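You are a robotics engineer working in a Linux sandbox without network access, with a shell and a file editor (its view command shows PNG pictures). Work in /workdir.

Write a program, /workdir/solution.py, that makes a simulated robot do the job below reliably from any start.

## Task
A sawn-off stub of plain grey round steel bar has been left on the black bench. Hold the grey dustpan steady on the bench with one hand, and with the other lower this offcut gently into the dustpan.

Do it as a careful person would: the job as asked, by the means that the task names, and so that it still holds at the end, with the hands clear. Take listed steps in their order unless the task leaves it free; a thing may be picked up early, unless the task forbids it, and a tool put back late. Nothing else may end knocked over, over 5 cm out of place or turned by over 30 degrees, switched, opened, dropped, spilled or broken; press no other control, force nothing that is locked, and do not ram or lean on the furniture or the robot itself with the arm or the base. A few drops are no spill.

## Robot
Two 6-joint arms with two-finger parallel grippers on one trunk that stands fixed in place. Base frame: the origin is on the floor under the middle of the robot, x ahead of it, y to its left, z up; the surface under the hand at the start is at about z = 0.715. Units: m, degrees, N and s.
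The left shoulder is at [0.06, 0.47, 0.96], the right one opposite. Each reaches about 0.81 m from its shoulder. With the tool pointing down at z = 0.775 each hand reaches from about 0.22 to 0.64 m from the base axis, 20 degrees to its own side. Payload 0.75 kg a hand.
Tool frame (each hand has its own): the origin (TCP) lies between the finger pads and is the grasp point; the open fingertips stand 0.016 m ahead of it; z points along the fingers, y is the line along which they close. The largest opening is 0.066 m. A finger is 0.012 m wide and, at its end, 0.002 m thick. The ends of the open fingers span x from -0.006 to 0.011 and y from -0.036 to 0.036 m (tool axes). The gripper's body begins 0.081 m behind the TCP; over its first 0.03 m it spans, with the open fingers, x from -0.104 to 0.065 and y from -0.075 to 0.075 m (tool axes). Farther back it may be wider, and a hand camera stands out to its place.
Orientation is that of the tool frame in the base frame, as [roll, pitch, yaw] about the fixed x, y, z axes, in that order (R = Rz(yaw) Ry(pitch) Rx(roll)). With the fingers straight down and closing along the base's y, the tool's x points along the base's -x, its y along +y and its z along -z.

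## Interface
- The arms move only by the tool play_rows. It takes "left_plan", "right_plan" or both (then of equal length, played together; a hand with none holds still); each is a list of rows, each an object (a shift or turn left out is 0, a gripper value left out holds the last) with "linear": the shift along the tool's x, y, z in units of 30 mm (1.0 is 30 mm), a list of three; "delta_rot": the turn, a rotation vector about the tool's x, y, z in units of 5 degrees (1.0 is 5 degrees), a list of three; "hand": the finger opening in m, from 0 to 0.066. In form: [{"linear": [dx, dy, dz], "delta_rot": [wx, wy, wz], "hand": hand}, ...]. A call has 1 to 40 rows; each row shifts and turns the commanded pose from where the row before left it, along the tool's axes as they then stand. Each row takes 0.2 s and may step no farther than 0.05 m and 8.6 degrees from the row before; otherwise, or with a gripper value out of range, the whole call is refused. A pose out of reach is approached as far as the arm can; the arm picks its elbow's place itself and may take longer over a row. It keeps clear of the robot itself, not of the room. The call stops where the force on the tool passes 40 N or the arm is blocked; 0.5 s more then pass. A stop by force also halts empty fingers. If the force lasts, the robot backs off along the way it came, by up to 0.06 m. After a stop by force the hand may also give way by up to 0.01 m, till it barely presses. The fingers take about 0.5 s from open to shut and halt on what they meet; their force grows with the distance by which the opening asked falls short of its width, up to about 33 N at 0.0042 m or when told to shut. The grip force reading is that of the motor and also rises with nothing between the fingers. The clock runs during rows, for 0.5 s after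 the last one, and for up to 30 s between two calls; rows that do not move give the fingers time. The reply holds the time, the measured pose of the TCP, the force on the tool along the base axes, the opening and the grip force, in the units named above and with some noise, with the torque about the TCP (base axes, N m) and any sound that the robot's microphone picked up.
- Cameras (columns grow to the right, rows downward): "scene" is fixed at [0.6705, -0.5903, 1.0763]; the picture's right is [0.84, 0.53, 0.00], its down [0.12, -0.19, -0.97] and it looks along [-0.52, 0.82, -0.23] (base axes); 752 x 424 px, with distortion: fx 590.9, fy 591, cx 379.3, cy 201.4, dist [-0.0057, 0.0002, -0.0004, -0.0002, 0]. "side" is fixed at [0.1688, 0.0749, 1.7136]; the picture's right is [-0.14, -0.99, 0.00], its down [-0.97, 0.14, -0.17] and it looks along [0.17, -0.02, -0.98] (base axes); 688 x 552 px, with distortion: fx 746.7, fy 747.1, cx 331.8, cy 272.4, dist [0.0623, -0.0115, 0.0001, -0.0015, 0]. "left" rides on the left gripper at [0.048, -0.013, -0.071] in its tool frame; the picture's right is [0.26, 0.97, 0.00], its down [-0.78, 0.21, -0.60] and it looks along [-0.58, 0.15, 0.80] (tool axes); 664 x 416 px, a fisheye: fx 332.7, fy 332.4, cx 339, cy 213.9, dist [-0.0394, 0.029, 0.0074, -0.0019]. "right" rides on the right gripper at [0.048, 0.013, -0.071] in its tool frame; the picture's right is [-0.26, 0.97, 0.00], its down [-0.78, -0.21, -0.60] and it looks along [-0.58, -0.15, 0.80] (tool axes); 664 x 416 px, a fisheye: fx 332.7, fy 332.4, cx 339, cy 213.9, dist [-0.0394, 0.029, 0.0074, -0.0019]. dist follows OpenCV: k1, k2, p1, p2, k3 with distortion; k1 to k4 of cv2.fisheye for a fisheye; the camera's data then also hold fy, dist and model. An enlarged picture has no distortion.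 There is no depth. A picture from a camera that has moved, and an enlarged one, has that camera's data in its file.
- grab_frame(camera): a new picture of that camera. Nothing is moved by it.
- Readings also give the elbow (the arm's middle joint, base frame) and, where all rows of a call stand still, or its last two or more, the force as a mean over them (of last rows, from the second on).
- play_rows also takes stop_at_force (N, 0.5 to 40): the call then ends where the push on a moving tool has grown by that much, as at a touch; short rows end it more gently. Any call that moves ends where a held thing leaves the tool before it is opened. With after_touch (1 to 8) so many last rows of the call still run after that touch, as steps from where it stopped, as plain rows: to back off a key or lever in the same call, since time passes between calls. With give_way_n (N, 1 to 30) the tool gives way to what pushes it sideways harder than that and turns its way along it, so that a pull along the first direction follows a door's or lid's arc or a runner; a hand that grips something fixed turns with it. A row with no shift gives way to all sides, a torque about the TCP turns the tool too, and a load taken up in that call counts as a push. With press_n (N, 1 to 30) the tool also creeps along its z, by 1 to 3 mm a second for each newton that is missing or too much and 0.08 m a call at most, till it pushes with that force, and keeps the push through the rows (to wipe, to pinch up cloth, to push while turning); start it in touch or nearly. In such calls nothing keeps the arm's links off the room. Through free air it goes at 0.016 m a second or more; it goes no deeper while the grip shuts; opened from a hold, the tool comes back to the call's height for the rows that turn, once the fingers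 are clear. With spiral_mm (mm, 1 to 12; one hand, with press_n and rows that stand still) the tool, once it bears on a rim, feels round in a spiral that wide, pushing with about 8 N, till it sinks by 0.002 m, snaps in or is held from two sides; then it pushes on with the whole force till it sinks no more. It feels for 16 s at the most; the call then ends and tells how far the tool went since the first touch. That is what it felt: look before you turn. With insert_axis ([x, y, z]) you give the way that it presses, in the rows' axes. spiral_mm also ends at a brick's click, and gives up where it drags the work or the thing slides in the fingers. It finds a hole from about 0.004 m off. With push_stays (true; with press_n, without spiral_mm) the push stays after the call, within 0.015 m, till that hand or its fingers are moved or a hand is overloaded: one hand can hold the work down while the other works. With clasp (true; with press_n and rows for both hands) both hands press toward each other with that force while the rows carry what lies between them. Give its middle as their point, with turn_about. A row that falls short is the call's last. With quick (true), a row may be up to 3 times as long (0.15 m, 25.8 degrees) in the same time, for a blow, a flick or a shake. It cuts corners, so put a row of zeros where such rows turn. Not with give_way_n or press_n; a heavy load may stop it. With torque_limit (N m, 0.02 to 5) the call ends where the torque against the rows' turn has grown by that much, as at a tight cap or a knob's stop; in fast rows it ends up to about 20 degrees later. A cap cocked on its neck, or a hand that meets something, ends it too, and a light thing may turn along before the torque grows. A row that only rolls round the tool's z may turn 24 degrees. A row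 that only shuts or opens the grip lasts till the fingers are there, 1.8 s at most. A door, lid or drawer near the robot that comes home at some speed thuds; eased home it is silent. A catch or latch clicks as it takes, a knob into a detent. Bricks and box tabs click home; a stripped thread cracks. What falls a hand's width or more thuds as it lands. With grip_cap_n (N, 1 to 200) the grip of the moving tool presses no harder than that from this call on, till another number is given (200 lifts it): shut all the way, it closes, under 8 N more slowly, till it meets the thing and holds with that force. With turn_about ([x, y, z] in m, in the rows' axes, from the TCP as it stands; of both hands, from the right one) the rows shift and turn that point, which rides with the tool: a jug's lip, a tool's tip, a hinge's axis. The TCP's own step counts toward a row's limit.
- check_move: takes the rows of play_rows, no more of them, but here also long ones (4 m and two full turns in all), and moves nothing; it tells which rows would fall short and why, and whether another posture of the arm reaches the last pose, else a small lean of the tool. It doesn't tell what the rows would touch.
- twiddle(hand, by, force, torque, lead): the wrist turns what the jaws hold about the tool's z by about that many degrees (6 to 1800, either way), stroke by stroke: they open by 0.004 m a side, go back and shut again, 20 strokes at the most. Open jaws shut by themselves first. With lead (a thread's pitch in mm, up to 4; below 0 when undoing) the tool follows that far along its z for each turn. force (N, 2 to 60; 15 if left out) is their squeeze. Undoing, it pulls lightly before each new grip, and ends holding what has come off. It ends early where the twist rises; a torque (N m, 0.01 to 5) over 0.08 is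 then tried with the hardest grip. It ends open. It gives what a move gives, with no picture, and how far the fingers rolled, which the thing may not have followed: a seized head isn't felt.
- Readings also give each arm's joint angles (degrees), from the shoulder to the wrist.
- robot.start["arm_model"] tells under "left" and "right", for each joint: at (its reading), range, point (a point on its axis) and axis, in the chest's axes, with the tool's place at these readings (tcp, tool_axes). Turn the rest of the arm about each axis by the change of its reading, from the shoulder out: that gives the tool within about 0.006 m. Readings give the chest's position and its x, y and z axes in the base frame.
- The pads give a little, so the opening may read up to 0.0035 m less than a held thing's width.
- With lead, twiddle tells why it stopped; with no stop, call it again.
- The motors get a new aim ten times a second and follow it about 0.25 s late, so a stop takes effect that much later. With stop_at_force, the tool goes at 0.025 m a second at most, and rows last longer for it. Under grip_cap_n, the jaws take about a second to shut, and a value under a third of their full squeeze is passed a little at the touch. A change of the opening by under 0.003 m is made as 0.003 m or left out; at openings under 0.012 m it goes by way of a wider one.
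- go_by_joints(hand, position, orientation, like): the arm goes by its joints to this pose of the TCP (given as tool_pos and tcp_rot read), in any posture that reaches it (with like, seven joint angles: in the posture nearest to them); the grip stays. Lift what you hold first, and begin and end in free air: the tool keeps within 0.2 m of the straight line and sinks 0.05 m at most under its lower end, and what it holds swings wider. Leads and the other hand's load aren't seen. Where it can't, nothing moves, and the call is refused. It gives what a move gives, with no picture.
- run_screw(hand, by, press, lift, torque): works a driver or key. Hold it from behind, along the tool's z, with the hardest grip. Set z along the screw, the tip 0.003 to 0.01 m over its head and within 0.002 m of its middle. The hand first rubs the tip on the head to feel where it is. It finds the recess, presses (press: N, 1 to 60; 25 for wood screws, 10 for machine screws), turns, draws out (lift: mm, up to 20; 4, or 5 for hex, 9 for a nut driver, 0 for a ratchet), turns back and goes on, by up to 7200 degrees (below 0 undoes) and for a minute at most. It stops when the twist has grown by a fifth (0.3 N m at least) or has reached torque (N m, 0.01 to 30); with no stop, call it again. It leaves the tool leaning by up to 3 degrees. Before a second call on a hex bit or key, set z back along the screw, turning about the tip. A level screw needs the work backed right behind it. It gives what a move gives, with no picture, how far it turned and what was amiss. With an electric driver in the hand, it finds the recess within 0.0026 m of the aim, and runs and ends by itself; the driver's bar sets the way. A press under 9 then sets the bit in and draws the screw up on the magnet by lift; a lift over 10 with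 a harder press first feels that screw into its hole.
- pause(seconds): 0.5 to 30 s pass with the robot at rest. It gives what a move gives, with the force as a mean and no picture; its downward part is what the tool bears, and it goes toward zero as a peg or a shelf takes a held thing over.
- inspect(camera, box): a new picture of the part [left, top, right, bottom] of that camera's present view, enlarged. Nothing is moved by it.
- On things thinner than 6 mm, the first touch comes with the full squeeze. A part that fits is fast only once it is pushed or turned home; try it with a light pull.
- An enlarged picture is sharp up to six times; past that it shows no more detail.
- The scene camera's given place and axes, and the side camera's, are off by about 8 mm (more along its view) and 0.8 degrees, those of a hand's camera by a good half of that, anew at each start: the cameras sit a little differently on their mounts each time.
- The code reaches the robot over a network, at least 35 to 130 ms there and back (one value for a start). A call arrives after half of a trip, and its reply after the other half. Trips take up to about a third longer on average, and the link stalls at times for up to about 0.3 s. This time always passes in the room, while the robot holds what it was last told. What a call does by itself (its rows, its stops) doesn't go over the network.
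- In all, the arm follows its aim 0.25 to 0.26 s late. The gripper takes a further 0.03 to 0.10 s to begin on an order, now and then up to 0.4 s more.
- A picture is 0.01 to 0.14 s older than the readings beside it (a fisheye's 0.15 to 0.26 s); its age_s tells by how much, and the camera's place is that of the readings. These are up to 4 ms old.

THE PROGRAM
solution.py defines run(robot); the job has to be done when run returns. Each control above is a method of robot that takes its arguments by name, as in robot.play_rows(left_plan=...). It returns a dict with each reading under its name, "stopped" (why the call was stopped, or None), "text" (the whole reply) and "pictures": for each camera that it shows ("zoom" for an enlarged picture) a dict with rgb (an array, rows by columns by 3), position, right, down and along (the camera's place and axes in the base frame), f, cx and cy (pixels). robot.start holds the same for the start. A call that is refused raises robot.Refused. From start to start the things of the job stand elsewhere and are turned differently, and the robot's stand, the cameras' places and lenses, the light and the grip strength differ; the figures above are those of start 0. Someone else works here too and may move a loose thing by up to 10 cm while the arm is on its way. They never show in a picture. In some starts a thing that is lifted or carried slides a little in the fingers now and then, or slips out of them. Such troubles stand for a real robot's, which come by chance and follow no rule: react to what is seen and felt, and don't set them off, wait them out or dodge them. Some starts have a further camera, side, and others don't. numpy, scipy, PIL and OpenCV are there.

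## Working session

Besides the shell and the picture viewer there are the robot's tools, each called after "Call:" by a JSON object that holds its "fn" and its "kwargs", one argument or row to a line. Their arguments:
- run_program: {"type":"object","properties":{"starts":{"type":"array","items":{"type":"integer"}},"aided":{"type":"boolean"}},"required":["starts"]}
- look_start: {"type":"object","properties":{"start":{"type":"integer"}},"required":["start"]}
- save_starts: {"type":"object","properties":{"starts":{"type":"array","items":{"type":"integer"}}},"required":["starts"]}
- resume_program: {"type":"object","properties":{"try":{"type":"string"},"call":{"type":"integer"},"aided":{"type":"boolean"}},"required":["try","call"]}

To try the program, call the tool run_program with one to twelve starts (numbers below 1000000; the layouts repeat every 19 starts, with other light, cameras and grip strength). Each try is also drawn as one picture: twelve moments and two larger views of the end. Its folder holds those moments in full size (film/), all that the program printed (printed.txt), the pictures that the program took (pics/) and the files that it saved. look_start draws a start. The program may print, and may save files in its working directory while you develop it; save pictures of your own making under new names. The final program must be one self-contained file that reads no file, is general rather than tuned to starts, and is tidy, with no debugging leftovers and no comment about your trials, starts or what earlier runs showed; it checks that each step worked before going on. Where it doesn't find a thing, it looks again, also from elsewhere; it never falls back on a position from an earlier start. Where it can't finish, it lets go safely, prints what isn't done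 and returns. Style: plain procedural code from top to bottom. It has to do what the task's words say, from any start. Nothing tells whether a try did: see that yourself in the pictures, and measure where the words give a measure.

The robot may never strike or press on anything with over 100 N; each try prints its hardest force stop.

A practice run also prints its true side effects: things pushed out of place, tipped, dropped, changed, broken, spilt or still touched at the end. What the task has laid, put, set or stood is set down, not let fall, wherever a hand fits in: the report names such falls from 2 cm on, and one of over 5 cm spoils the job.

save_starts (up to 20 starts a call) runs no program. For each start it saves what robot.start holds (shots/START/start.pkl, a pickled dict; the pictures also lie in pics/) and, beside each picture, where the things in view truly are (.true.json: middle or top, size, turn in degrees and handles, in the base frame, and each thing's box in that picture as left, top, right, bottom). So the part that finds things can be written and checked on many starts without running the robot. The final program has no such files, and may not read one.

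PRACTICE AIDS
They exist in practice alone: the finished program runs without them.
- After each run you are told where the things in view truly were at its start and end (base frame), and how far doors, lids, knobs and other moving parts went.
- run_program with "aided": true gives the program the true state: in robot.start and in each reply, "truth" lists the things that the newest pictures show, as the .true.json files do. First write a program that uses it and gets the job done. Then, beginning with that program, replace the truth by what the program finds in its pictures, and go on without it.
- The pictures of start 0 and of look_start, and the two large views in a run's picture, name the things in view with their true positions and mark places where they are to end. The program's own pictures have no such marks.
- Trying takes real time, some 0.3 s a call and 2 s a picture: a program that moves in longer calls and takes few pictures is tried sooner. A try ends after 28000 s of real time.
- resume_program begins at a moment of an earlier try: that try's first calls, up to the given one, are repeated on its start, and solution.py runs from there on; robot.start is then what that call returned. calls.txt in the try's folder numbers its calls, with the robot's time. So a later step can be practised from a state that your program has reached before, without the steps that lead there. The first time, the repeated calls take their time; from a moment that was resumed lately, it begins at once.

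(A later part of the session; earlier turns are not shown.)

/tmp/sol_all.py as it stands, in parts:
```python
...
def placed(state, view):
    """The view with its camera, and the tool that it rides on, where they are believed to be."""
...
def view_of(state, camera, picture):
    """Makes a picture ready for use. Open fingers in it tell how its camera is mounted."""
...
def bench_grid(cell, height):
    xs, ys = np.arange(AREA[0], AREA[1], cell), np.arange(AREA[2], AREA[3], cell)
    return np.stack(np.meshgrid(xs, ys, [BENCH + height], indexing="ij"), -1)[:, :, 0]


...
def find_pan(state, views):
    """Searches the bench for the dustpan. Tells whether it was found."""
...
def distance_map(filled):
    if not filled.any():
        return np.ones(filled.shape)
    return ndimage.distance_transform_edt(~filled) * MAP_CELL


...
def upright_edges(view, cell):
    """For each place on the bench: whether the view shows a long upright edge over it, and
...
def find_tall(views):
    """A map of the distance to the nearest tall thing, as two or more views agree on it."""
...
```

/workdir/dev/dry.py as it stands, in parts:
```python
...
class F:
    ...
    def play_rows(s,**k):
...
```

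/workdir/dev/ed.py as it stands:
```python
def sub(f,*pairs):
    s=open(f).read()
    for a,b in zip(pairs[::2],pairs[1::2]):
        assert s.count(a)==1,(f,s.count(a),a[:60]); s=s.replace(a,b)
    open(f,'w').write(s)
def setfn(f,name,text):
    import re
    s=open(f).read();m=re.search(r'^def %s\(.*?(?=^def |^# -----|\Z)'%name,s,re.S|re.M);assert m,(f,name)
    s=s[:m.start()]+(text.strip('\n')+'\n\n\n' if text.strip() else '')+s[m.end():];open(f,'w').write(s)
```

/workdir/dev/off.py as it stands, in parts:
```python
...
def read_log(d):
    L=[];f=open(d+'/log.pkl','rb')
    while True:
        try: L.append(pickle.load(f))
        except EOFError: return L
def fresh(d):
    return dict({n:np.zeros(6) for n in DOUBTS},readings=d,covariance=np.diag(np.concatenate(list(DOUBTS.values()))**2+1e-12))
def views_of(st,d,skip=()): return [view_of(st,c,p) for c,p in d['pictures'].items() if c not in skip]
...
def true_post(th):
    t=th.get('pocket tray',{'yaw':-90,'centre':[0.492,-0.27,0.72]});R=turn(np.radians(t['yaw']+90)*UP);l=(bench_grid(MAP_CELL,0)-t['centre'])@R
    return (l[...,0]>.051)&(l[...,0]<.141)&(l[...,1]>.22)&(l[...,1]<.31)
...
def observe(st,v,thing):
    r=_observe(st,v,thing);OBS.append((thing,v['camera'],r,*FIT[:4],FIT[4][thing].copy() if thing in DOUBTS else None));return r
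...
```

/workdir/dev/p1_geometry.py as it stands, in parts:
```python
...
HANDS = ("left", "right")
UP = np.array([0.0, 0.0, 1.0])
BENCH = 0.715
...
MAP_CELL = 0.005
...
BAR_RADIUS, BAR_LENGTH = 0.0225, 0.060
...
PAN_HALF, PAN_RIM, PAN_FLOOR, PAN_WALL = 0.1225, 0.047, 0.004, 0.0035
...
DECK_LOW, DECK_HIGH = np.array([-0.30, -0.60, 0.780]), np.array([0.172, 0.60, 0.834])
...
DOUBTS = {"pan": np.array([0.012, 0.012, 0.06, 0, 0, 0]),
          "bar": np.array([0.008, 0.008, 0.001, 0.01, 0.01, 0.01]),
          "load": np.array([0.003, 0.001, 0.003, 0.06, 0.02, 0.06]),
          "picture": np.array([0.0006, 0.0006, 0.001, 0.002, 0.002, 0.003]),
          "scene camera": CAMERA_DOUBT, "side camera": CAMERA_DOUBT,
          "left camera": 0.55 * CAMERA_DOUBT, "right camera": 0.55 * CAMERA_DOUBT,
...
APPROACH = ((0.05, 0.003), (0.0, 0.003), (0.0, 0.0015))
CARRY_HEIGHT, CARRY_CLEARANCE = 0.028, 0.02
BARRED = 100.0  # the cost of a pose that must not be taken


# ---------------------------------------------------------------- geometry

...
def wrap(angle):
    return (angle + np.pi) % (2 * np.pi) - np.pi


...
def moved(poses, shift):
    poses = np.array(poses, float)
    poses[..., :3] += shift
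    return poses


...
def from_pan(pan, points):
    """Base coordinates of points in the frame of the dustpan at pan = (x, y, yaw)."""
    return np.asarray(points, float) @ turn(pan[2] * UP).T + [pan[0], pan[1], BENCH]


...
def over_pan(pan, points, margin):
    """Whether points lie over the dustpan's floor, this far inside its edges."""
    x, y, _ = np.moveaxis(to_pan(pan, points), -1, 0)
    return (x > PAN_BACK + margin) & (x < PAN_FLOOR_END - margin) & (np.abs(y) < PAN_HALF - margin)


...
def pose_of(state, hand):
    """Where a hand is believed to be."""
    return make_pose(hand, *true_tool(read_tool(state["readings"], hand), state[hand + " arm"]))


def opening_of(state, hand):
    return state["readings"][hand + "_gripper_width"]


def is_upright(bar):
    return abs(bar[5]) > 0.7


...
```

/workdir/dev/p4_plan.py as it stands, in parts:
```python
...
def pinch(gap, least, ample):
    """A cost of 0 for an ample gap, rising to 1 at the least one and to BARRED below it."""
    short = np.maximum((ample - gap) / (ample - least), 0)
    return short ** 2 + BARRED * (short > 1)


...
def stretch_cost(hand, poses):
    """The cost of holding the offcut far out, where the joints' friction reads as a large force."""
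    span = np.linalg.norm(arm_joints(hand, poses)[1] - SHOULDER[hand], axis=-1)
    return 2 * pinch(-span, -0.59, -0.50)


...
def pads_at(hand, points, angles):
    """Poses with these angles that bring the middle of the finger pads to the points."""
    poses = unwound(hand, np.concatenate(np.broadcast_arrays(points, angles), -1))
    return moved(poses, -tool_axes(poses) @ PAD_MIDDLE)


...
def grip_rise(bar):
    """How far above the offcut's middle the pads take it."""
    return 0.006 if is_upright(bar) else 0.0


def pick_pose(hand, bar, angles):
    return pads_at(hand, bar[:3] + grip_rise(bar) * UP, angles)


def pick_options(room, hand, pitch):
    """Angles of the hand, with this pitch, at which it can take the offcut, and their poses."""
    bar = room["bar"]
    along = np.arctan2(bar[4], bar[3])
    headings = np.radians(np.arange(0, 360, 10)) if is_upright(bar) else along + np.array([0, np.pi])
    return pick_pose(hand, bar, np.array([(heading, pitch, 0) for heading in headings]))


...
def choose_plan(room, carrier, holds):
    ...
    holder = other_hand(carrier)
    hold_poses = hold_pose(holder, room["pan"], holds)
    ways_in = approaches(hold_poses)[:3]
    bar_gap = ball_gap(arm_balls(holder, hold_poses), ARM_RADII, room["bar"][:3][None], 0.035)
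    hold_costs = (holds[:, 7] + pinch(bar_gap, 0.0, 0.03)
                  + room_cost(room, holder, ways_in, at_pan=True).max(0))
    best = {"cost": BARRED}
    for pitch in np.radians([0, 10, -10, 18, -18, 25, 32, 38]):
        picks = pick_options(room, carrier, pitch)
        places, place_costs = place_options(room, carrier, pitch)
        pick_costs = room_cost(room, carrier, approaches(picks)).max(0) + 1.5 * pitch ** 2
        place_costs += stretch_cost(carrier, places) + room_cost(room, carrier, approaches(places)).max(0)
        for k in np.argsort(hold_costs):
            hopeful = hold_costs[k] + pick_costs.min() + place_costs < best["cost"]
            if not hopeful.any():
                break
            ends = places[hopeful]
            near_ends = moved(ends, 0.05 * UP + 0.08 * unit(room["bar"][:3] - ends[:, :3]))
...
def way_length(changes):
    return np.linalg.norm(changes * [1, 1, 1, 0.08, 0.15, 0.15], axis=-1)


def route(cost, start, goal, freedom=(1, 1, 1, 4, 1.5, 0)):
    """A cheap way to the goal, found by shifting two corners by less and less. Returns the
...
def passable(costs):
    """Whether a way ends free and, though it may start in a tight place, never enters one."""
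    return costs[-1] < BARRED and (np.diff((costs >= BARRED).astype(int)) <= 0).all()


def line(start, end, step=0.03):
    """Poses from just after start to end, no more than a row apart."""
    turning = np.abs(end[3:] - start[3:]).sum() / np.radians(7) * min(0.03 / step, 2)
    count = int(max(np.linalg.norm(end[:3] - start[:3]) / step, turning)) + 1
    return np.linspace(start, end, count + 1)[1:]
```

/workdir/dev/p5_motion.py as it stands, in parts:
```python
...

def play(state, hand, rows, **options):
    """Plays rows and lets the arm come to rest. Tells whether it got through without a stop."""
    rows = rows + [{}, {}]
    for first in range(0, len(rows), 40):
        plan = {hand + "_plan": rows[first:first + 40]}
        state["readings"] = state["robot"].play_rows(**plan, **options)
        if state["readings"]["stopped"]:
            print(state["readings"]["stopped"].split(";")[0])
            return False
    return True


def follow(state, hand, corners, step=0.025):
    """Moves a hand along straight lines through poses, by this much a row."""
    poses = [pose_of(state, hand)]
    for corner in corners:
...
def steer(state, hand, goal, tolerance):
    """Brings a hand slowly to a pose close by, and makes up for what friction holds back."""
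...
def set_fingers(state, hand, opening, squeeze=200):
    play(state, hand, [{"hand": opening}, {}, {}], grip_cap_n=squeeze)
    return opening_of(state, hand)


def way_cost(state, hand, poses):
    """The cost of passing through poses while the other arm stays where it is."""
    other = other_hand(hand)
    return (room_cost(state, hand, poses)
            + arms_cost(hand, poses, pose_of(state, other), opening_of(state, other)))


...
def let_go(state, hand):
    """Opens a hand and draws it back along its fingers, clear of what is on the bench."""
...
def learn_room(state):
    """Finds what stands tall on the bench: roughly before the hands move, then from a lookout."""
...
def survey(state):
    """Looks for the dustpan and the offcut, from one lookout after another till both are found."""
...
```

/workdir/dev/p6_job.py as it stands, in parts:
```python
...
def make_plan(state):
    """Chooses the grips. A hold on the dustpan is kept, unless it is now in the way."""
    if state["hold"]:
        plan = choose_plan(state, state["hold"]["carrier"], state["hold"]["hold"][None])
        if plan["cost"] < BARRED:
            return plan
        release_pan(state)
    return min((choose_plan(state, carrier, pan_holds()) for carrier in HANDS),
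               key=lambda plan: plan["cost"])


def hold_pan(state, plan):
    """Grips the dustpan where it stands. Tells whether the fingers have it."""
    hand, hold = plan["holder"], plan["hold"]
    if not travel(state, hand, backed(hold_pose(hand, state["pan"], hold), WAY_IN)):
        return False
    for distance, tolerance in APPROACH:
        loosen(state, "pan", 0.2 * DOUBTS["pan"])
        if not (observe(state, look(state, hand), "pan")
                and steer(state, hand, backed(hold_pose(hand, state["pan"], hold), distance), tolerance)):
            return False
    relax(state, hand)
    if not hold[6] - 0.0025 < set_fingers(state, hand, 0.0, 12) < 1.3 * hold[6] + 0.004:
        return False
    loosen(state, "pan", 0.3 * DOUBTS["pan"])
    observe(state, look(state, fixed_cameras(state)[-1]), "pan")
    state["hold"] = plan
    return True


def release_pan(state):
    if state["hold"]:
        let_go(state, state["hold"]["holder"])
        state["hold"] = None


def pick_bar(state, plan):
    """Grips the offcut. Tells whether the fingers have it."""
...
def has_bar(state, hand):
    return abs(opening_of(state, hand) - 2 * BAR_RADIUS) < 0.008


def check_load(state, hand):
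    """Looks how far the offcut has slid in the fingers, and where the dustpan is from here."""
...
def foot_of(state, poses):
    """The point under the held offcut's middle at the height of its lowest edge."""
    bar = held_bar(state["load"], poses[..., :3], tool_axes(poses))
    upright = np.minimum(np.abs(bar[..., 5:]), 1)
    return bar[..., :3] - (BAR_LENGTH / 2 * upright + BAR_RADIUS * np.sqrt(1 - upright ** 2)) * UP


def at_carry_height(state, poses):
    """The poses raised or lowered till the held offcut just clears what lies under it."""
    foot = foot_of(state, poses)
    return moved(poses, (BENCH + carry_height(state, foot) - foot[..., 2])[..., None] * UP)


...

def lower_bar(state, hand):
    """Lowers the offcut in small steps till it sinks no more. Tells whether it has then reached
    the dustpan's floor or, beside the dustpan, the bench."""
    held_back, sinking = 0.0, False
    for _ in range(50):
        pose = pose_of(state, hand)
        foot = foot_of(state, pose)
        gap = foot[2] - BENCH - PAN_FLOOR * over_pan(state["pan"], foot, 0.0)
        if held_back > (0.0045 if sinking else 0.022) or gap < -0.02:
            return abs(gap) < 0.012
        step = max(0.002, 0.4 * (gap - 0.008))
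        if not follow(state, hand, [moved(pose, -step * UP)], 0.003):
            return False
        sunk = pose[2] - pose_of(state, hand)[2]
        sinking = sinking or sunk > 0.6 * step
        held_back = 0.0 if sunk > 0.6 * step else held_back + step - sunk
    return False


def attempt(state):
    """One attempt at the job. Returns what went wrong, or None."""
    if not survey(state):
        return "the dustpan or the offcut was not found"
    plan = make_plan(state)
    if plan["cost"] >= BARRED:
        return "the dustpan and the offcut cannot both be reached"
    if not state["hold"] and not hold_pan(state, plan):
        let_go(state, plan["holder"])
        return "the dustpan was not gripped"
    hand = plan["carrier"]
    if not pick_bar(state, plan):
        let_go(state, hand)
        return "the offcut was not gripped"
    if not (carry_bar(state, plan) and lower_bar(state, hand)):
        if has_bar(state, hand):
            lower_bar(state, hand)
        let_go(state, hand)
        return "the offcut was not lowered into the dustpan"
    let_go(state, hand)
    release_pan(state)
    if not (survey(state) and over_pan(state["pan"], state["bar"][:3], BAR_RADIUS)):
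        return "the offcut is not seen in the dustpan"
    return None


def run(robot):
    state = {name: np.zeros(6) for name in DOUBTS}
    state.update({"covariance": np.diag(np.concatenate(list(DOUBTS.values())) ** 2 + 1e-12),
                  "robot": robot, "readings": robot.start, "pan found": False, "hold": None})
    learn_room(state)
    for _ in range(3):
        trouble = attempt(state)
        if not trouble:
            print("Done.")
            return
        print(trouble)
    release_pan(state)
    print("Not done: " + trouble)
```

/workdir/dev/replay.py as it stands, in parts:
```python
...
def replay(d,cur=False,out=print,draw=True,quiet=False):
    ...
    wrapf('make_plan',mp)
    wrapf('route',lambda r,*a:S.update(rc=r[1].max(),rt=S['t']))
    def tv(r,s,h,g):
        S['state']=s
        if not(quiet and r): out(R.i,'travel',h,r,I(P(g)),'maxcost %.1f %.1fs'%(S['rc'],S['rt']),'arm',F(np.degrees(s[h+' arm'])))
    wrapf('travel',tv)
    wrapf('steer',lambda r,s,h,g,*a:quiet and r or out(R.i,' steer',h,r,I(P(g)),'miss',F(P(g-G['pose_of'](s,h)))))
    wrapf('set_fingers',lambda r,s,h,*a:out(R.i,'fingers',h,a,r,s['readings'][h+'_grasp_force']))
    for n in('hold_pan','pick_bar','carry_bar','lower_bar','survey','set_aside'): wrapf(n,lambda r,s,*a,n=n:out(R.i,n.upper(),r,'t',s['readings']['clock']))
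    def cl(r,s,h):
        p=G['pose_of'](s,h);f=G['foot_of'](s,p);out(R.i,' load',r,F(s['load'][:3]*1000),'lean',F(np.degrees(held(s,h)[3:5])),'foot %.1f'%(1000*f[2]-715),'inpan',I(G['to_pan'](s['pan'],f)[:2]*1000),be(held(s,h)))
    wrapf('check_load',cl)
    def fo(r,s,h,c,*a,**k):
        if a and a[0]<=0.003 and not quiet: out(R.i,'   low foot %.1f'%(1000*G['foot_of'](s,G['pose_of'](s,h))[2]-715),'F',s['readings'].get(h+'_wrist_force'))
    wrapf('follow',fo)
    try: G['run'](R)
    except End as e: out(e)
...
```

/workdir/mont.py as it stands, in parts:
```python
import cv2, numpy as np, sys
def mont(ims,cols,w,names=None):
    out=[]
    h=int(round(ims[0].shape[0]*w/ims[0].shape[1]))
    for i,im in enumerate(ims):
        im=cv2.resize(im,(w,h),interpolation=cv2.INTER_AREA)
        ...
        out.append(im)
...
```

```bash
cd /workdir/dev; export OMP_NUM_THREADS=1; python3 - <<'EOF'
from ed import *
sub('p4_plan.py','return 2 * pinch(-span, -0.59, -0.50)','return 1.5 * pinch(-span, -0.59, -0.52)')
setfn('p5_motion.py','play','''
def play(state, hand, rows, **options):
    """Plays rows and lets the arm come to rest. Tells whether it got through without a stop."""
    robot, rows = state["robot"], rows + [{}, {}]
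    for first in range(0, len(rows), 40):
        try:
            state["readings"] = robot.play_rows(**{hand + "_plan": rows[first:first + 40]}, **options)
        except robot.Refused as refusal:
            print("A move was refused:", refusal)
            return False
        if state["readings"]["stopped"]:
            print("A move was", state["readings"]["stopped"].split(";")[0])
            return False
    return True
''')
setfn('p4_plan.py','pick_pose','''
def pick_pose(hand, bar, angles):
    """Poses with these angles that take the offcut; along a lying one, with the nearest heading."""
    angles = np.array(angles, float)
    if not is_upright(bar):
        angles[..., 0] += wrap(2 * (np.arctan2(bar[4], bar[3]) - angles[..., 0])) / 2
    return pads_at(hand, bar[:3] + grip_rise(bar) * UP, angles)
''')
setfn('p4_plan.py','pick_options','')
sub('p4_plan.py','''        picks = pick_options(room, carrier, pitch)
''','''        picks = pick_pose(carrier, room["bar"], [(np.radians(k), pitch, 0) for k in range(0, 360, 10)])
''')
setfn('p6_job.py','carry_bar','''
def carry_bar(state, hand, goal):
    """Carries the offcut, low and a stretch at a time, till the hand is over the goal. It ends
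    sooner if the offcut is lost, the way is barred or the arm is stopped twice."""
    def cost(poses):
        poses = at_carry_height(state, poses)
        height = foot_of(state, poses)[..., 2] - BENCH
        return way_cost(state, hand, poses) + stretch_cost(hand, poses) + (height / 0.04) ** 4

    stops = 0
    for _ in range(12):
        if stops >= 2 or not has_bar(state, hand):
            return
        check_load(state, hand)
        pose = pose_of(state, hand)
        if way_length((goal - pose) * [1, 1, 0, 1, 1, 1]) < 0.015:
            return
        if at_carry_height(state, pose)[2] > pose[2] + 0.008:
            stops += not steer(state, hand, at_carry_height(state, pose), 0.006)
            continue
        corners, costs = route(cost, pose, np.r_[goal[:2], pose[2], goal[3:]], [1, 1, 0, 4, 0, 0])
        if not passable(costs):
            return
        path = np.vstack([line(*ends, 0.012) for ends in zip([pose, *corners], corners)])
        stops += not follow(state, hand, at_carry_height(state, path[:10]), 0.015)
''')
setfn('p6_job.py','lower_bar','''
def lower_bar(state, hand):
    """Lowers the offcut in small steps till it sinks no more and its weight is taken off the hand.
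    Tells whether it then stands on the dustpan's floor or, beside the dustpan, on the bench."""
    held_back = 0.0
    for _ in range(50):
        pose = pose_of(state, hand)
        foot = foot_of(state, pose)
        gap = foot[2] - BENCH - PAN_FLOOR * over_pan(state["pan"], foot, 0.0)
        push = state["readings"][hand + "_wrist_force"][2]
        if held_back > 0.0045 and push > (0 if gap < 0.012 else 8) or gap < -0.02:
            return abs(gap) < 0.012
        step = max(0.002, 0.4 * (gap - 0.008))
        if not (follow(state, hand, [moved(pose, -step * UP)], 0.003) and has_bar(state, hand)):
            return False
        sunk = pose[2] - pose_of(state, hand)[2]
        held_back = 0.0 if sunk > 0.6 * step or push < -4 else held_back + step - sunk
    return False


def place_bar(state, plan):
    """Lifts the gripped offcut and lowers it into the held dustpan. Tells whether that worked;
    if it did not, the offcut is set back where it stood."""
    hand, origin = plan["carrier"], pose_of(state, plan["carrier"])
    angles = np.r_[plan["heading"], plan["pick"][1:]]
    follow(state, hand, [moved(origin, (CARRY_HEIGHT + LIFT_SAG) * UP)], 0.008)
    carry_bar(state, hand, pads_at(hand, from_pan(state["pan"], plan["spot"]), angles))
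    inside = over_pan(state["pan"], foot_of(state, pose_of(state, hand)), BAR_RADIUS + 0.015)
    if inside and has_bar(state, hand) and has_pan(state, plan) and lower_bar(state, hand):
        return True
    carry_bar(state, hand, origin)
    if has_bar(state, hand):
        lower_bar(state, hand)
    return False
''')
sub('p6_job.py','''def hold_pan(''','''def has_pan(state, plan):
    thickness = plan["hold"][6]
    return thickness - 0.0025 < opening_of(state, plan["holder"]) < 1.3 * thickness + 0.004


def hold_pan(''','''    if not hold[6] - 0.0025 < set_fingers(state, hand, 0.0, 12) < 1.3 * hold[6] + 0.004:
''','''    set_fingers(state, hand, 0.0, PAN_SQUEEZE)
    if not has_pan(state, plan):
''','''        if plan["cost"] < BARRED:
            return plan
''','''        if plan["cost"] < BARRED and has_pan(state, plan):
            return plan
''')
sub('p1_geometry.py','''CARRY_HEIGHT, CARRY_CLEARANCE = 0.028, 0.02
''','''CARRY_HEIGHT, CARRY_CLEARANCE = 0.028, 0.02
LIFT_SAG = 0.014  # how far a hand trails its command as it takes up the offcut's weight
PAN_SQUEEZE = 12.0  # N
ATTEMPTS = 8
''')
setfn('p6_job.py','attempt','''
def attempt(state):
    """One attempt at the job. Returns what went wrong, or None."""
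    if not survey(state):
        release_pan(state)
        return "the offcut was not found" if state["pan found"] else "the dustpan was not found"
    plan = make_plan(state)
    if plan["cost"] >= BARRED:
        return "the dustpan and the offcut cannot both be reached"
    if not state["hold"] and not hold_pan(state, plan):
        let_go(state, plan["holder"])
        return "the dustpan was not gripped"
    gripped = pick_bar(state, plan)
    placed_well = gripped and place_bar(state, plan)
    let_go(state, plan["carrier"])
    if not placed_well:
        return "the offcut was not lowered into the dustpan" if gripped else "the offcut was not gripped"
    release_pan(state)
    if not (survey(state) and over_pan(state["pan"], state["bar"][:3], BAR_RADIUS)):
        return "the offcut is not seen in the dustpan"
    return None
''')
setfn('p6_job.py','run','''
def run(robot):
    state = {name: np.zeros(6) for name in DOUBTS}
    state.update({"covariance": np.diag(np.concatenate(list(DOUBTS.values())) ** 2 + 1e-12),
                  "robot": robot, "readings": robot.start, "pan found": False, "hold": None})
    learn_room(state)
    for number in range(1, ATTEMPTS + 1):
        trouble = attempt(state)
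        if not trouble:
            print("Done: the offcut is in the dustpan.")
            return
        print(f"Attempt {number}: {trouble}.")
    release_pan(state)
    print(f"Not done: {trouble}.")
''')
EOF
./build.sh
```

```text
1235 ../solution.py
```

Call:
{"fn": "run_program", "kwargs": {
  "starts": [12,14,15,16,17,18,20,23],
  "aided": true
}}

```text
start 12: the program ran to its end; ended at 131 s after 71 calls; force stops 0; side effects: none; picture: runs/010_start12/film.png
truly, at the start (base frame, m): dustpan middle [0.302, 0.17, 0.747], turned 136.0 degrees; steel blank middle [0.257, -0.167, 0.745], turned 64.0 degrees; flanged bushing middle [0.418, -0.144, 0.732], turned -90.0 degrees; flanged bushing middle [0.418, -0.195, 0.732], turned -50.0 degrees; pocket tray middle [0.393, -0.22, 0.723], turned -90.0 degrees; flanged bushing middle [0.418, -0.245, 0.732], turned -10.0 degrees; marker pen middle [0.523, -0.21, 0.724], turned -82.0 degrees; hex key middle [0.583, -0.23, 0.717], turned -102.0 degrees; drip mat middle [0.655, 0.442, 0.718], its own corners [[0.599, 0.562, 0.72], [0.601, 0.321, 0.718], [0.712, 0.324, 0.718], [0.707, 0.562, 0.72]], 98% lying open
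truly, at the end (base frame, m): dustpan middle [0.302, 0.171, 0.747], turned 137.0 degrees; steel blank middle [0.258, 0.161, 0.749], turned 54.0 degrees; pocket tray middle [0.393, -0.22, 0.723], turned -90.0 degrees; flanged bushing middle [0.418, -0.195, 0.732], turned -50.0 degrees; flanged bushing middle [0.418, -0.245, 0.732], turned -10.0 degrees; flanged bushing middle [0.418, -0.144, 0.732], turned -90.0 degrees; marker pen middle [0.523, -0.21, 0.724], turned -82.0 degrees; bench scale middle [0.448, -0.46, 0.724], turned -90.0 degrees; hex key middle [0.583, -0.23, 0.717], turned -102.0 degrees
truly, parts that move: bench scale tare button slides from 0 (shut) to 2 (open) mm: -0 at the start, -0 to -0 on the way, -0 at the end
Attempt 1: the offcut was not gripped.
Done: the offcut is in the dustpan.

start 14: the program ran to its end; ended at 162 s after 100 calls; force stops 0; side effects: none; picture: runs/010_start14/film.png
truly, at the start (base frame, m): dustpan middle [0.349, 0.178, 0.747], turned -141.0 degrees; steel blank middle [0.321, -0.234, 0.745], turned 170.0 degrees; flanged bushing middle [0.511, -0.194, 0.732], turned -90.0 degrees; flanged bushing middle [0.511, -0.245, 0.732], turned -50.0 degrees; pocket tray middle [0.486, -0.27, 0.723], turned -90.0 degrees
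truly, at the end (base frame, m): dustpan middle [0.35, 0.178, 0.747], turned -141.0 degrees; steel blank middle [0.334, 0.115, 0.749], turned 163.0 degrees; pocket tray middle [0.486, -0.27, 0.723], turned -90.0 degrees; flanged bushing middle [0.511, -0.194, 0.732], turned -90.0 degrees; flanged bushing middle [0.511, -0.245, 0.732], turned -50.0 degrees; flanged bushing middle [0.511, -0.295, 0.732], turned -10.0 degrees
truly, parts that move: bench scale tare button slides from 0 (shut) to 2 (open) mm: -0 at the start, -0 to -0 on the way, -0 at the end
A move was stopped in row 8 (right hand): the held thing left the tool
Attempt 1: the offcut was not lowered into the dustpan.
Done: the offcut is in the dustpan.

start 15: the program ran to its end; ended at 380 s after 261 calls; force stops 0; side effects: none; picture: runs/010_start15/film.png
truly, at the start (base frame, m): dustpan middle [0.42, 0.08, 0.747], turned 80.0 degrees; steel blank middle [0.392, -0.174, 0.745], turned 33.0 degrees; flanged bushing middle [0.517, -0.194, 0.732], turned -90.0 degrees; drip mat middle [0.755, 0.392, 0.718], its own corners [[0.699, 0.512, 0.72], [0.701, 0.271, 0.718], [0.812, 0.274, 0.718], [0.807, 0.512, 0.72]], 98% lying open
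truly, at the end (base frame, m): dustpan middle [0.42, 0.08, 0.747], turned 80.0 degrees; steel blank middle [0.304, -0.152, 0.745], turned 39.0 degrees; flanged bushing middle [0.517, -0.194, 0.732], turned -90.0 degrees; pocket tray middle [0.492, -0.27, 0.723], turned -90.0 degrees; flanged bushing middle [0.517, -0.245, 0.732], turned -50.0 degrees; flanged bushing middle [0.517, -0.295, 0.732], turned -10.0 degrees; drip mat middle [0.85, 0.165, 0.718], its own corners [[0.752, 0.219, 0.718], [0.752, 0.111, 0.718], [0.947, 0.113, 0.719], [0.948, 0.221, 0.718]], 100% lying open; drip mat middle [0.755, 0.392, 0.718], its own corners [[0.699, 0.512, 0.72], [0.701, 0.271, 0.718], [0.812, 0.274, 0.718], [0.807, 0.512, 0.72]], 98% lying open
truly, parts that move: bench scale tare button slides from 0 (shut) to 2 (open) mm: -0 at the start, -0 to -0 on the way, -0 at the end
Attempt 1: the offcut was not gripped.
Attempt 2: the offcut was not lowered into the dustpan.
Attempt 3: the offcut was not lowered into the dustpan.
Attempt 4: the offcut was not lowered into the dustpan.
Attempt 5: the offcut was not lowered into the dustpan.
Attempt 6: the offcut was not lowered into the dustpan.
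Attempt 7: the offcut was not lowered into the dustpan.
Attempt 8: the offcut was not lowered into the dustpan.
Not done: the offcut was not lowered into the dustpan.

start 16: the program ran to its end; ended at 138 s after 79 calls; force stops 0; side effects: none; picture: runs/010_start16/film.png
truly, at the start (base frame, m): dustpan middle [0.341, 0.153, 0.747], turned -76.0 degrees; steel blank middle [0.295, -0.241, 0.745], turned 76.0 degrees; pocket tray middle [0.465, -0.17, 0.723], turned -90.0 degrees; flanged bushing middle [0.49, -0.145, 0.732], turned -50.0 degrees; flanged bushing middle [0.49, -0.094, 0.732], turned -90.0 degrees; flanged bushing middle [0.49, -0.195, 0.732], turned -10.0 degrees; marker pen middle [0.595, -0.16, 0.724], turned -82.0 degrees
truly, at the end (base frame, m): dustpan middle [0.339, 0.153, 0.747], turned -75.0 degrees; steel blank middle [0.315, 0.087, 0.749], turned 52.0 degrees; pocket tray middle [0.465, -0.17, 0.723], turned -90.0 degrees; flanged bushing middle [0.49, -0.195, 0.732], turned -10.0 degrees; flanged bushing middle [0.49, -0.145, 0.732], turned -50.0 degrees; flanged bushing middle [0.49, -0.094, 0.732], turned -90.0 degrees; bench scale tare button middle [0.434, -0.465, 0.734], slid to -0.0 (shut 0.0, open 0.002)
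truly, parts that move: bench scale tare button slides from 0 (shut) to 2 (open) mm: -0 at the start, -0 to -0 on the way, -0 at the end; gauge lifting lever turns from 0 (shut) to 60 (open) degrees: 0 at the start, 0 to 0 on the way, 0 at the end
Attempt 1: the offcut was not gripped.
Done: the offcut is in the dustpan.

start 17: the program ran to its end; ended at 103 s after 62 calls; force stops 0; side effects: none; picture: runs/010_start17/film.png
truly, at the start (base frame, m): dustpan middle [0.369, 0.173, 0.747], turned -99.0 degrees; steel blank middle [0.229, -0.195, 0.745], turned -36.0 degrees; flanged bushing middle [0.489, -0.144, 0.732], turned -90.0 degrees; flanged bushing middle [0.489, -0.195, 0.732], turned -50.0 degrees; pocket tray middle [0.464, -0.22, 0.723], turned -90.0 degrees; flanged bushing middle [0.489, -0.245, 0.732], turned -10.0 degrees
truly, at the end (base frame, m): dustpan middle [0.366, 0.174, 0.747], turned -98.0 degrees; steel blank middle [0.337, 0.11, 0.749], turned -123.0 degrees; pocket tray middle [0.464, -0.22, 0.723], turned -90.0 degrees; flanged bushing middle [0.489, -0.195, 0.732], turned -50.0 degrees; flanged bushing middle [0.489, -0.245, 0.732], turned -10.0 degrees; flanged bushing middle [0.489, -0.144, 0.732], turned -90.0 degrees
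truly, parts that move: bench scale tare button slides from 0 (shut) to 2 (open) mm: -0 at the start, -0 to -0 on the way, -0 at the end
Done: the offcut is in the dustpan.

start 18: the program ran to its end; ended at 127 s after 74 calls; force stops 0; side effects: none; picture: runs/010_start18/film.png
truly, at the start (base frame, m): dustpan middle [0.445, 0.081, 0.747], turned 131.0 degrees; steel blank middle [0.273, -0.311, 0.745], turned -99.0 degrees; flanged bushing middle [0.549, -0.194, 0.732], turned -90.0 degrees; flanged bushing middle [0.549, -0.245, 0.732], turned -50.0 degrees; pocket tray middle [0.524, -0.27, 0.723], turned -90.0 degrees; flanged bushing middle [0.549, -0.295, 0.732], turned -10.0 degrees
truly, at the end (base frame, m): dustpan middle [0.446, 0.081, 0.747], turned 130.0 degrees; steel blank middle [0.372, 0.076, 0.749], turned -132.0 degrees; pocket tray middle [0.524, -0.27, 0.723], turned -90.0 degrees; flanged bushing middle [0.549, -0.194, 0.732], turned -90.0 degrees; flanged bushing middle [0.549, -0.245, 0.732], turned -50.0 degrees; flanged bushing middle [0.549, -0.295, 0.732], turned -10.0 degrees
truly, parts that move: bench scale tare button slides from 0 (shut) to 2 (open) mm: -0 at the start, -0 to -0 on the way, -0 at the end
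Done: the offcut is in the dustpan.

start 20: the program ran to its end; ended at 124 s after 72 calls; force stops 0; side effects: none; picture: runs/010_start20/film.png
truly, at the start (base frame, m): dustpan middle [0.356, 0.111, 0.747], turned 72.0 degrees; steel blank middle [0.276, -0.168, 0.745], turned 171.0 degrees; flanged bushing middle [0.545, -0.133, 0.732], turned -90.0 degrees; flanged bushing middle [0.545, -0.184, 0.732], turned -50.0 degrees; pocket tray middle [0.52, -0.209, 0.723], turned -90.0 degrees; flanged bushing middle [0.545, -0.234, 0.732], turned -10.0 degrees
truly, at the end (base frame, m): dustpan middle [0.351, 0.113, 0.747], turned 72.0 degrees; steel blank middle [0.372, 0.116, 0.748], turned 144.0 degrees; pocket tray middle [0.52, -0.209, 0.723], turned -90.0 degrees; flanged bushing middle [0.545, -0.184, 0.732], turned -50.0 degrees; flanged bushing middle [0.545, -0.234, 0.732], turned -10.0 degrees; flanged bushing middle [0.545, -0.133, 0.732], turned -90.0 degrees
Done: the offcut is in the dustpan.

start 23: the program ran to its end; ended at 150 s after 90 calls; force stops 2, the hardest at 40 N; side effects: none; picture: runs/010_start23/film.png
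truly, at the start (base frame, m): dustpan middle [0.352, 0.231, 0.747], turned 176.0 degrees; steel blank middle [0.261, -0.244, 0.745], turned 40.0 degrees; flanged bushing middle [0.464, -0.094, 0.732], turned -90.0 degrees; flanged bushing middle [0.464, -0.145, 0.732], turned -50.0 degrees; pocket tray middle [0.439, -0.17, 0.723], turned -90.0 degrees; flanged bushing middle [0.464, -0.195, 0.732], turned -10.0 degrees; marker pen middle [0.569, -0.16, 0.724], turned -82.0 degrees; hex key middle [0.629, -0.18, 0.717], turned -102.0 degrees
truly, at the end (base frame, m): dustpan middle [0.352, 0.23, 0.747], turned 177.0 degrees; steel blank middle [0.286, 0.149, 0.749], turned -7.0 degrees; pocket tray middle [0.439, -0.17, 0.723], turned -90.0 degrees; flanged bushing middle [0.464, -0.195, 0.732], turned -10.0 degrees; flanged bushing middle [0.464, -0.145, 0.732], turned -50.0 degrees; flanged bushing middle [0.464, -0.094, 0.732], turned -90.0 degrees; bench scale tare button middle [0.408, -0.465, 0.734], slid to -0.0 (shut 0.0, open 0.002); bench scale middle [0.494, -0.41, 0.724], turned -90.0 degrees; marker pen middle [0.569, -0.16, 0.724], turned -82.0 degrees
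truly, parts that move: bench scale tare button slides from 0 (shut) to 2 (open) mm: -0 at the start, -0 to -0 on the way, -0 at the end; gauge lifting lever turns from 0 (shut) to 60 (open) degrees: 0 at the start, 0 to 0 on the way, 0 at the end
Attempt 1: the offcut was not gripped.
A move was stopped in row 3 (right hand): the force on the tool passed its limit at 40 N (the readings are from after the stop)
A move was stopped in row 3 (right hand): the force on the tool passed its limit at 40 N (the readings are from after the stop)
Done: the offcut is in the dustpan.
```

```bash
cd /workdir/dev; export OMP_NUM_THREADS=1; python3 brief.py '010_*' | cut -c1-170; Q=1 HI=75 python3 replay.py 010_start15 | grep -v 'obs pan\|obs fing' | cut -c1-150;  Q=1 LO=35 python3 replay.py 010_start23 | grep -v 'obs pan\|obs fing' | cut -c1-150
```

```text
010_start12  pan dz0 t0 [0. 1. 1.] bar zmax 66 tmax 2 end [25. 37.] 0 l2.7/14N r44.4/33N
010_start14  pan dz1 t0 [1. 0. 0.] bar zmax 40 tmax 2 end [52. 39.] 0 l21.8/10N r44.4/21N [46  the held thing left the tool] r44.4/21N
010_start15  pan dz0 t0 [0. 0. 0.] bar zmax 36 tmax 3 end [-249.   74.] 0 l2.8/14N r44.1/33N r43.9/33N r44.2/33N r43.9/33N r44.2/33N r43.8/33N r44.2/33N
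010_start16  pan dz0 t0 [-2.  0.  1.] bar zmax 35 tmax 2 end [ 58. -40.] 1 l21.8/10N r44.0/33N
010_start17  pan dz0 t0 [-3.  1.  1.] bar zmax 37 tmax 2 end [ 67. -20.] 0 l21.8/12N r44.2/20N
010_start18  pan dz0 t0 [ 1.  0. -1.] bar zmax 77 tmax 5 end [44. 60.] 1 l2.8/14N r44.2/33N
010_start20  pan dz0 t0 [-5.  2.  0.] bar zmax 67 tmax 1 end [  9. -19.] 0 l3.0/14N r44.0/33N
010_start23  pan dz0 t0 [ 0. -1.  1.] bar zmax 51 tmax 6 end [62. 84.] 0 l25.2/10N r44.1/34N [62  the force on the tool passed its limit at 40 N (the readings are from af
0 find_pan True 1.0s 416,70,80 panE -4.0,-10.1,0.5 si 0.94/0.88/1 ri 0.80/0.83/2 sc 0.75/1.00/2 le 0.93/0.42/2
5 travel right False 250,-200,1020,0,-10,-0 maxcost 208.4 0.3s arm 0.7,-0.4,-0.2,-1.1,-0.9,1.2
5 travel right False 250,-200,1020,0,-10,-0 maxcost 208.4 0.3s arm 0.7,-0.4,-0.2,-1.1,-0.9,1.2
9 find_pan True 0.9s 421,74,80 panE 0.7,-5.6,0.2 si 0.94/1.00/0 sc 0.76/1.00/0 ri 0.85/0.76/0 le 0.89/0.55/0
9 find_bar True 1.2s 393,-179,745 0.0,-0.0,1.0 barE 1.2,-4.9,-0.0 tilt 0 foot 0 si 0.92/1.00/0 sc 0.90/1.00/0 ri 0.89/1.00/0 le 0.57/0.61/1 other 0.51
9 SURVEY True t 12.6
9 plan 1.7s cost 4.58 right hold 55,-121,24,0,-30,0 pick 80,38,0 spot 40,60,40 38
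19 fingers left (0.0, 12.0) 0.0028 13.8
20 HOLD_PAN True t 37.5
24   obs bar right 0.00 m0.13 s1.00 c3 d 0.5,3.3,0.4 barE 83.8,-33.5,-0.4 tilt 0 foot 0 hand -0.2,-0.2,-1.5
24 PICK_BAR False t 46.9
25 PRINT Attempt 1: the offcut was not gripped.
25 travel right False 250,-200,1020,0,-10,-0 maxcost 207.5 0.3s arm 0.8,-0.5,0.3,-1.8,-1.5,1.3
25 travel right False 250,-200,1020,0,-10,-0 maxcost 207.5 0.3s arm 0.8,-0.5,0.3,-1.8,-1.5,1.3
28 find_pan True 0.8s 421,76,80 panE 1.0,-3.8,0.3 si 0.94/0.82/0 sc 0.80/0.92/0 ri 0.65/0.69/0
28 find_bar True 0.9s 313,-143,745 0.0,-0.0,1.0 barE 1.8,-2.4,-0.2 tilt 0 foot 0 si 0.90/1.00/0 ri 0.86/0.73/1 other 0.51
28 SURVEY True t 49.2
28 plan 0.6s cost 5.38 right hold 55,-121,24,0,-30,0 pick 150,38,0 spot 40,60,40 38
36 fingers right (0.0,) 0.0441 32.9
36 PICK_BAR True t 65.1
38  load None 7.7,0.1,6.8 lean 2.5,1.5 foot 19.1 inpan -244,75 barE 3.6,-3.5,1.2 tilt 2 foot 18
40  load None 7.3,0.2,6.4 lean 2.3,1.7 foot 29.0 inpan -244,75 barE 3.2,-3.5,2.1 tilt 2 foot 27
40 CARRY_BAR None t 69.1
41  load None 7.2,0.4,6.3 lean 2.2,1.8 foot 29.4 inpan -244,76 barE 3.0,-2.7,2.4 tilt 2 foot 27
41 CARRY_BAR None t 69.1
54 LOWER_BAR True t 88.3
55 fingers right (0.066,) 0.066 0.2
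56 PRINT Attempt 2: the offcut was not lowered into the dustpan.
56 travel right False 250,-200,1020,0,-10,-0 maxcost 207.5 0.4s arm 0.7,-0.5,0.5,-1.7,-1.6,1.2
56 travel right False 250,-200,1020,0,-10,-0 maxcost 207.5 0.3s arm 0.7,-0.5,0.5,-1.7,-1.6,1.2
59 find_pan True 0.8s 422,77,80 panE 1.8,-2.9,0.4 si 0.94/0.82/0 sc 0.81/0.83/0 ri 0.73/0.43/0
59 find_bar True 0.7s 308,-148,745 0.0,-0.0,1.0 barE 2.2,-2.9,-0.1 tilt 0 foot 0 ri 0.86/1.00/1 si 0.93/0.57/0 sc 0.92/0.44/0 other 0.27
59 SURVEY True t 93.8
59 plan 0.6s cost 5.39 right hold 55,-121,24,0,-30,0 pick 160,38,0 spot 40,60,40 38
73 fingers right (0.0,) 0.0439 32.9
73 PICK_BAR True t 114.8
75  load None 6.8,-0.1,7.5 lean 0.8,1.0 foot 30.4 inpan -244,74 barE 3.4,-4.3,1.9 tilt 1 foot 29
75 CARRY_BAR None t 117.0
46 fingers right (0.0,) 0.0441 33.9
46 PICK_BAR True t 85.0
48  load None 6.4,0.1,9.4 lean 1.3,1.4 foot 29.2 inpan 36,566 barE -6.3,-2.0,-0.0 tilt 2 foot 29
50  load None 6.6,0.1,9.3 lean -0.3,2.1 foot 32.9 inpan 34,462 barE -6.7,-1.5,-0.3 tilt 2 foot 32
52  load None 6.5,0.2,9.4 lean 0.1,3.0 foot 25.4 inpan 54,351 barE -4.9,-0.7,0.5 tilt 3 foot 24
54  load None 6.9,0.0,9.2 lean -0.8,3.6 foot 21.1 inpan 65,238 barE -3.6,-3.4,-0.5 tilt 3 foot 21
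56  load None 6.8,0.1,9.4 lean 0.4,3.7 foot 47.0 inpan 77,125 barE -2.0,-3.0,-0.6 tilt 3 foot 47
62 PRINT A move was stopped in row 3 (right hand): the force on the tool passed its limit at 40 N (the readings are from after the stop)
62  steer right False 265,105,816,100,35,0 miss 0.4,0.8,7.6,-0.2,0.8,-0.2
63  load None 6.9,-0.1,9.2 lean 0.5,4.2 foot 50.7 inpan 77,125 barE -2.0,-2.8,0.3 tilt 4 foot 50
65  load None 7.0,-0.3,9.3 lean 0.9,2.7 foot 31.2 inpan 57,76 barE -1.4,-3.2,-0.7 tilt 3 foot 32
68 PRINT A move was stopped in row 3 (right hand): the force on the tool passed its limit at 40 N (the readings are from after the stop)
68  steer right False 287,153,807,75,36,-0 miss 2.4,5.5,21.5,-0.1,2.4,0.0
68 CARRY_BAR None t 117.7
80 LOWER_BAR True t 131.8
81 fingers right (0.066,) 0.066 0.1
83 fingers left (0.066,) 0.066 0.0
90 find_pan True 1.0s 351,224,176 panE -1.4,-6.0,-0.7 le 0.96/0.83/0 sc 0.59/1.00/0 si 0.94/0.39/0 ri 0.94/0.21/0
90 find_bar True 1.0s 285,143,749 0.0,-0.0,1.0 barE -1.0,-5.6,-0.2 tilt 0 foot 4 le 0.79/0.89/0 sc 0.71/1.00/0 ri 0.64/1.00/0 other 0.00
90 SURVEY True t 150.0
90 PRINT Done: the offcut is in the dustpan.
```

```bash
cd /workdir/dev; export OMP_NUM_THREADS=1; cat > t13.py <<'EOF'
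# tall maps of logged runs
from off import *
def room_views(d,skip=(),upto=4):
    L=read_log(d);st=fresh(L[0][2]);th={}
    for n,k,r in L[:12]:
        for t in r.get('truth',[]): th[t['name']]=t
    V=views_of(st,L[0][2],skip);st['pan found']=find_pan(st,V)
    for n,k,r in L[1:upto+1]:
        if n=='play_rows': st['readings']=r
        elif k['camera'] in HANDS: V.append(view_of(st,k['camera'],r['pictures'][k['camera']]));observe(st,V[-1],'pan')
    return st,[placed(st,v) for v in V],th
def tall_im(st,V,th,tall):
    im=np.zeros(tall.shape+(3,),int)
    for v in V: im[upright_edges(v,MAP_CELL)[0]]+={'scene':(0,110,110),'side':(110,110,0),'left':(0,110,0),'right':(140,0,0)}[v['camera']]
    im[tall==0]+=(0,0,200);p=true_post(th);im[p&~ndimage.binary_erosion(p)]=255;p=over_pan(st['pan'],bench_grid(MAP_CELL,0),0);im[p&~ndimage.binary_erosion(p)]=150
    return cv2.resize(im.clip(0,255).astype('u1')[::-1,::-1],None,fx=2,fy=2,interpolation=0)
if __name__=='__main__':
    ims=[];names=[]
    for d in sorted(sum((glob.glob('/workdir/runs/'+g) for g in sys.argv[1].split(',')),[])):
        st,V,th=room_views(d,sys.argv[2:]);ims.append(tall_im(st,V,th,find_tall(V)));names.append(d[-11:])
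    cv2.imwrite('/workdir/v/b.jpg',mont(ims,3,500,names))
EOF
python3 t13.py '009_*,010_*'
```

```text
(no output)
```

View /workdir/v/b.jpg

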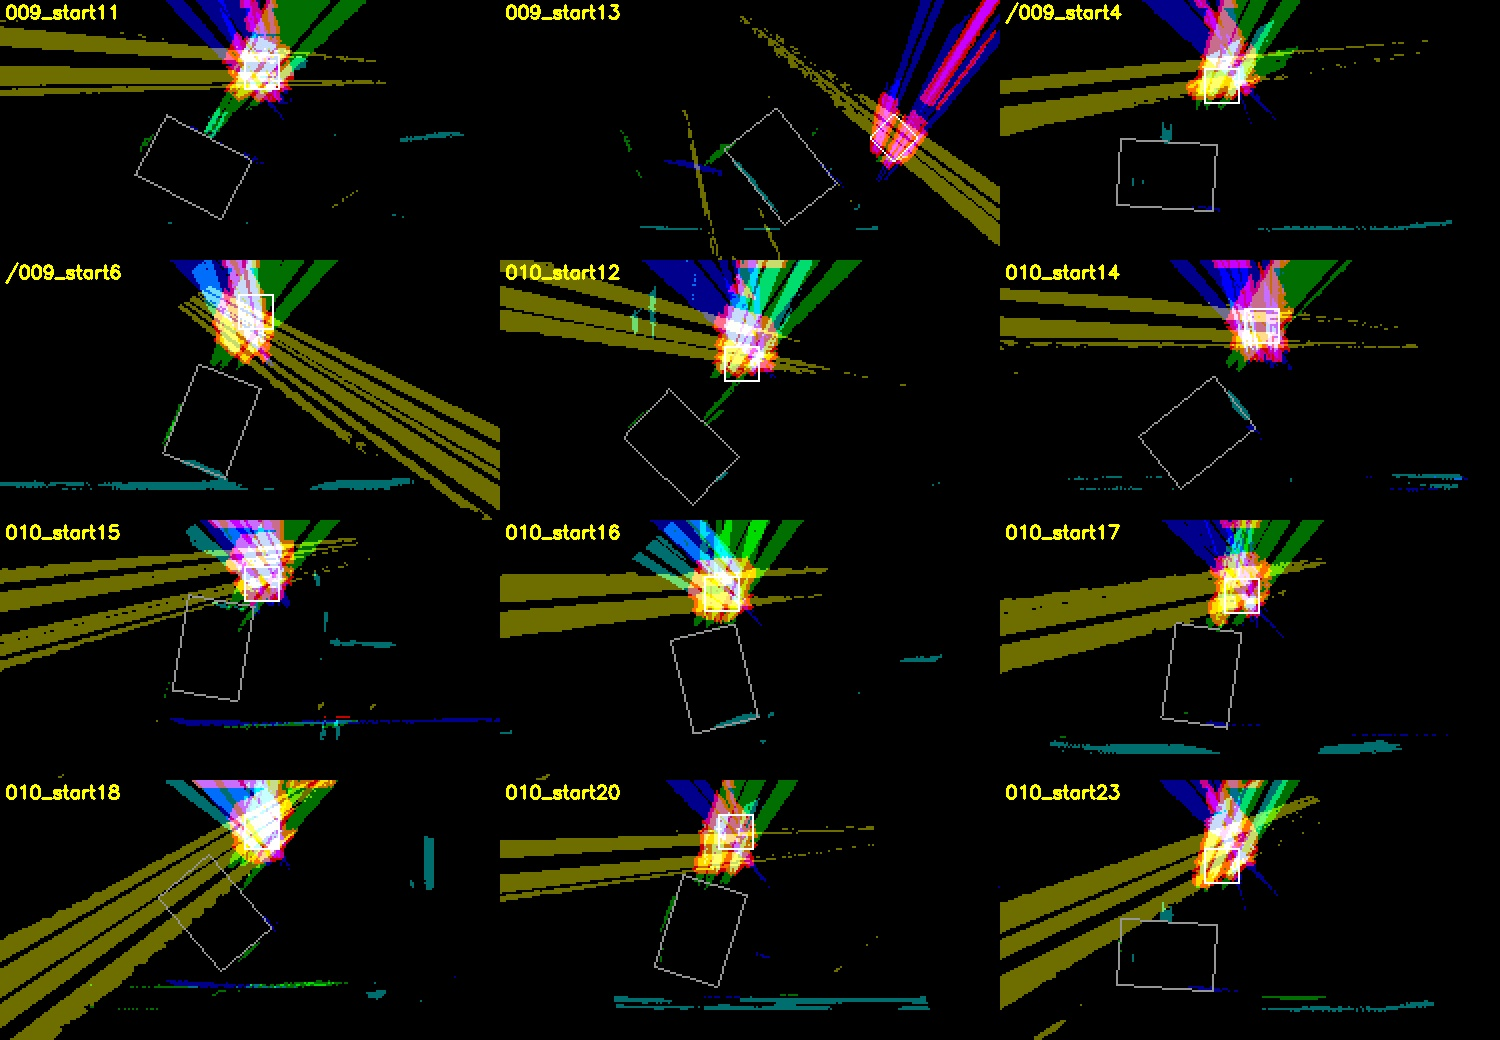

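```bash
cd /workdir/dev; export OMP_NUM_THREADS=1; cat > t14.py <<'EOF'
from t13 import *
def patches(V):
    agree, deny = 0, False
    for view in V:
        lined, seen = upright_edges(view, MAP_CELL);distance = distance_map(lined)
        agree = agree + (distance < 0.011);deny = deny | (ndimage.binary_erosion(seen, iterations=4) & (distance > 0.035))
    g=bench_grid(MAP_CELL,0);p,n=ndimage.label((agree>=2)&~deny&(g[...,0]>DECK_HIGH[0]+.08))
    return ' '.join('%.0f(%d,%d)a%d'%((p==k).sum()*.25,*(g[p==k].mean(0)[:2]*100),agree[p==k].max()) for k in sorted(range(1,n+1),key=lambda k:-(p==k).sum()) if (p==k).sum()*.25>6)
ims=[];names=[]
for d in sorted(glob.glob('/workdir/runs/009_*')+glob.glob('/workdir/runs/010_*')):
    st,V,th=room_views(d,sys.argv[1:]);print(d[-7:],patches(V),'| start:',patches(V[:-2]))
    ims.append(tall_im(st,V,th,find_tall(V)));names.append(d[-11:])
if sys.argv[1:]: cv2.imwrite('/workdir/v/b.jpg',mont(ims,4,350,names))
EOF
python3 t14.py > /tmp/a.txt & python3 t14.py side > /tmp/b.txt; wait; cat /tmp/a.txt; echo; cat /tmp/b.txt
```

```text
start11 296(60,0)a6 8(73,9)a2 | start: 171(57,0)a4
start13 120(61,-50)a2 91(39,-36)a4 72(44,-31)a3 24(56,-51)a2 8(54,-34)a2 | start: 60(39,-36)a2 48(43,-31)a2
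_start4 276(60,8)a6 | start: 177(56,8)a4
_start6 278(60,3)a5 11(73,13)a2 | start: 232(61,3)a3
start12 230(54,3)a6 25(73,0)a3 19(67,4)a4 12(73,-11)a2 | start: 186(54,3)a4 66(69,2)a2 13(57,26)a2 6(62,25)a2
start14 282(60,0)a5 18(73,6)a2 | start: 140(57,0)a3
start15 276(64,0)a6 | start: 204(64,0)a4 18(73,4)a2 14(66,12)a2 7(54,10)a2
start16 220(57,9)a5 13(73,15)a3 12(73,0)a2 8(73,7)a2 7(73,21)a2 | start: 184(58,9)a3 7(73,14)a2
start17 212(58,5)a6 19(73,4)a3 | start: 146(58,5)a4 13(73,4)a2
start18 281(64,0)a6 24(73,-12)a3 | start: 224(64,0)a4
start20 238(60,8)a5 | start: 94(57,9)a3 30(61,4)a3
start23 289(60,8)a6 7(73,-6)a2 | start: 218(59,7)a4 7(43,23)a2

start11 286(60,0)a5 8(73,9)a2 | start: 102(56,0)a3 18(60,4)a2
start13 120(61,-49)a2 91(39,-36)a4 70(44,-31)a3 26(57,-51)a2 7(54,-34)a2 | start: 58(39,-36)a2 50(43,-31)a2
_start4 269(60,8)a5 | start: 124(55,8)a3
_start6 269(59,3)a4 | start: 58(56,0)a2
start12 215(53,3)a5 12(66,4)a3 | start: 88(52,1)a3
start14 279(60,0)a4 18(73,6)a2 | start: 124(57,0)a2
start15 264(64,0)a5 | start: 84(65,0)a2 55(59,0)a3
start16 212(57,8)a4 12(73,0)a2 8(73,7)a2 7(73,14)a2 | start: 100(56,10)a2 20(61,3)a2
start17 215(57,5)a5 19(73,4)a3 | start: 129(58,5)a3 12(73,4)a2
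start18 282(62,0)a5 24(73,-13)a3 | start: 206(64,-1)a3
start20 220(60,8)a4 | start: 8(61,4)a2
start23 274(59,8)a5 | start: 88(58,6)a3
```

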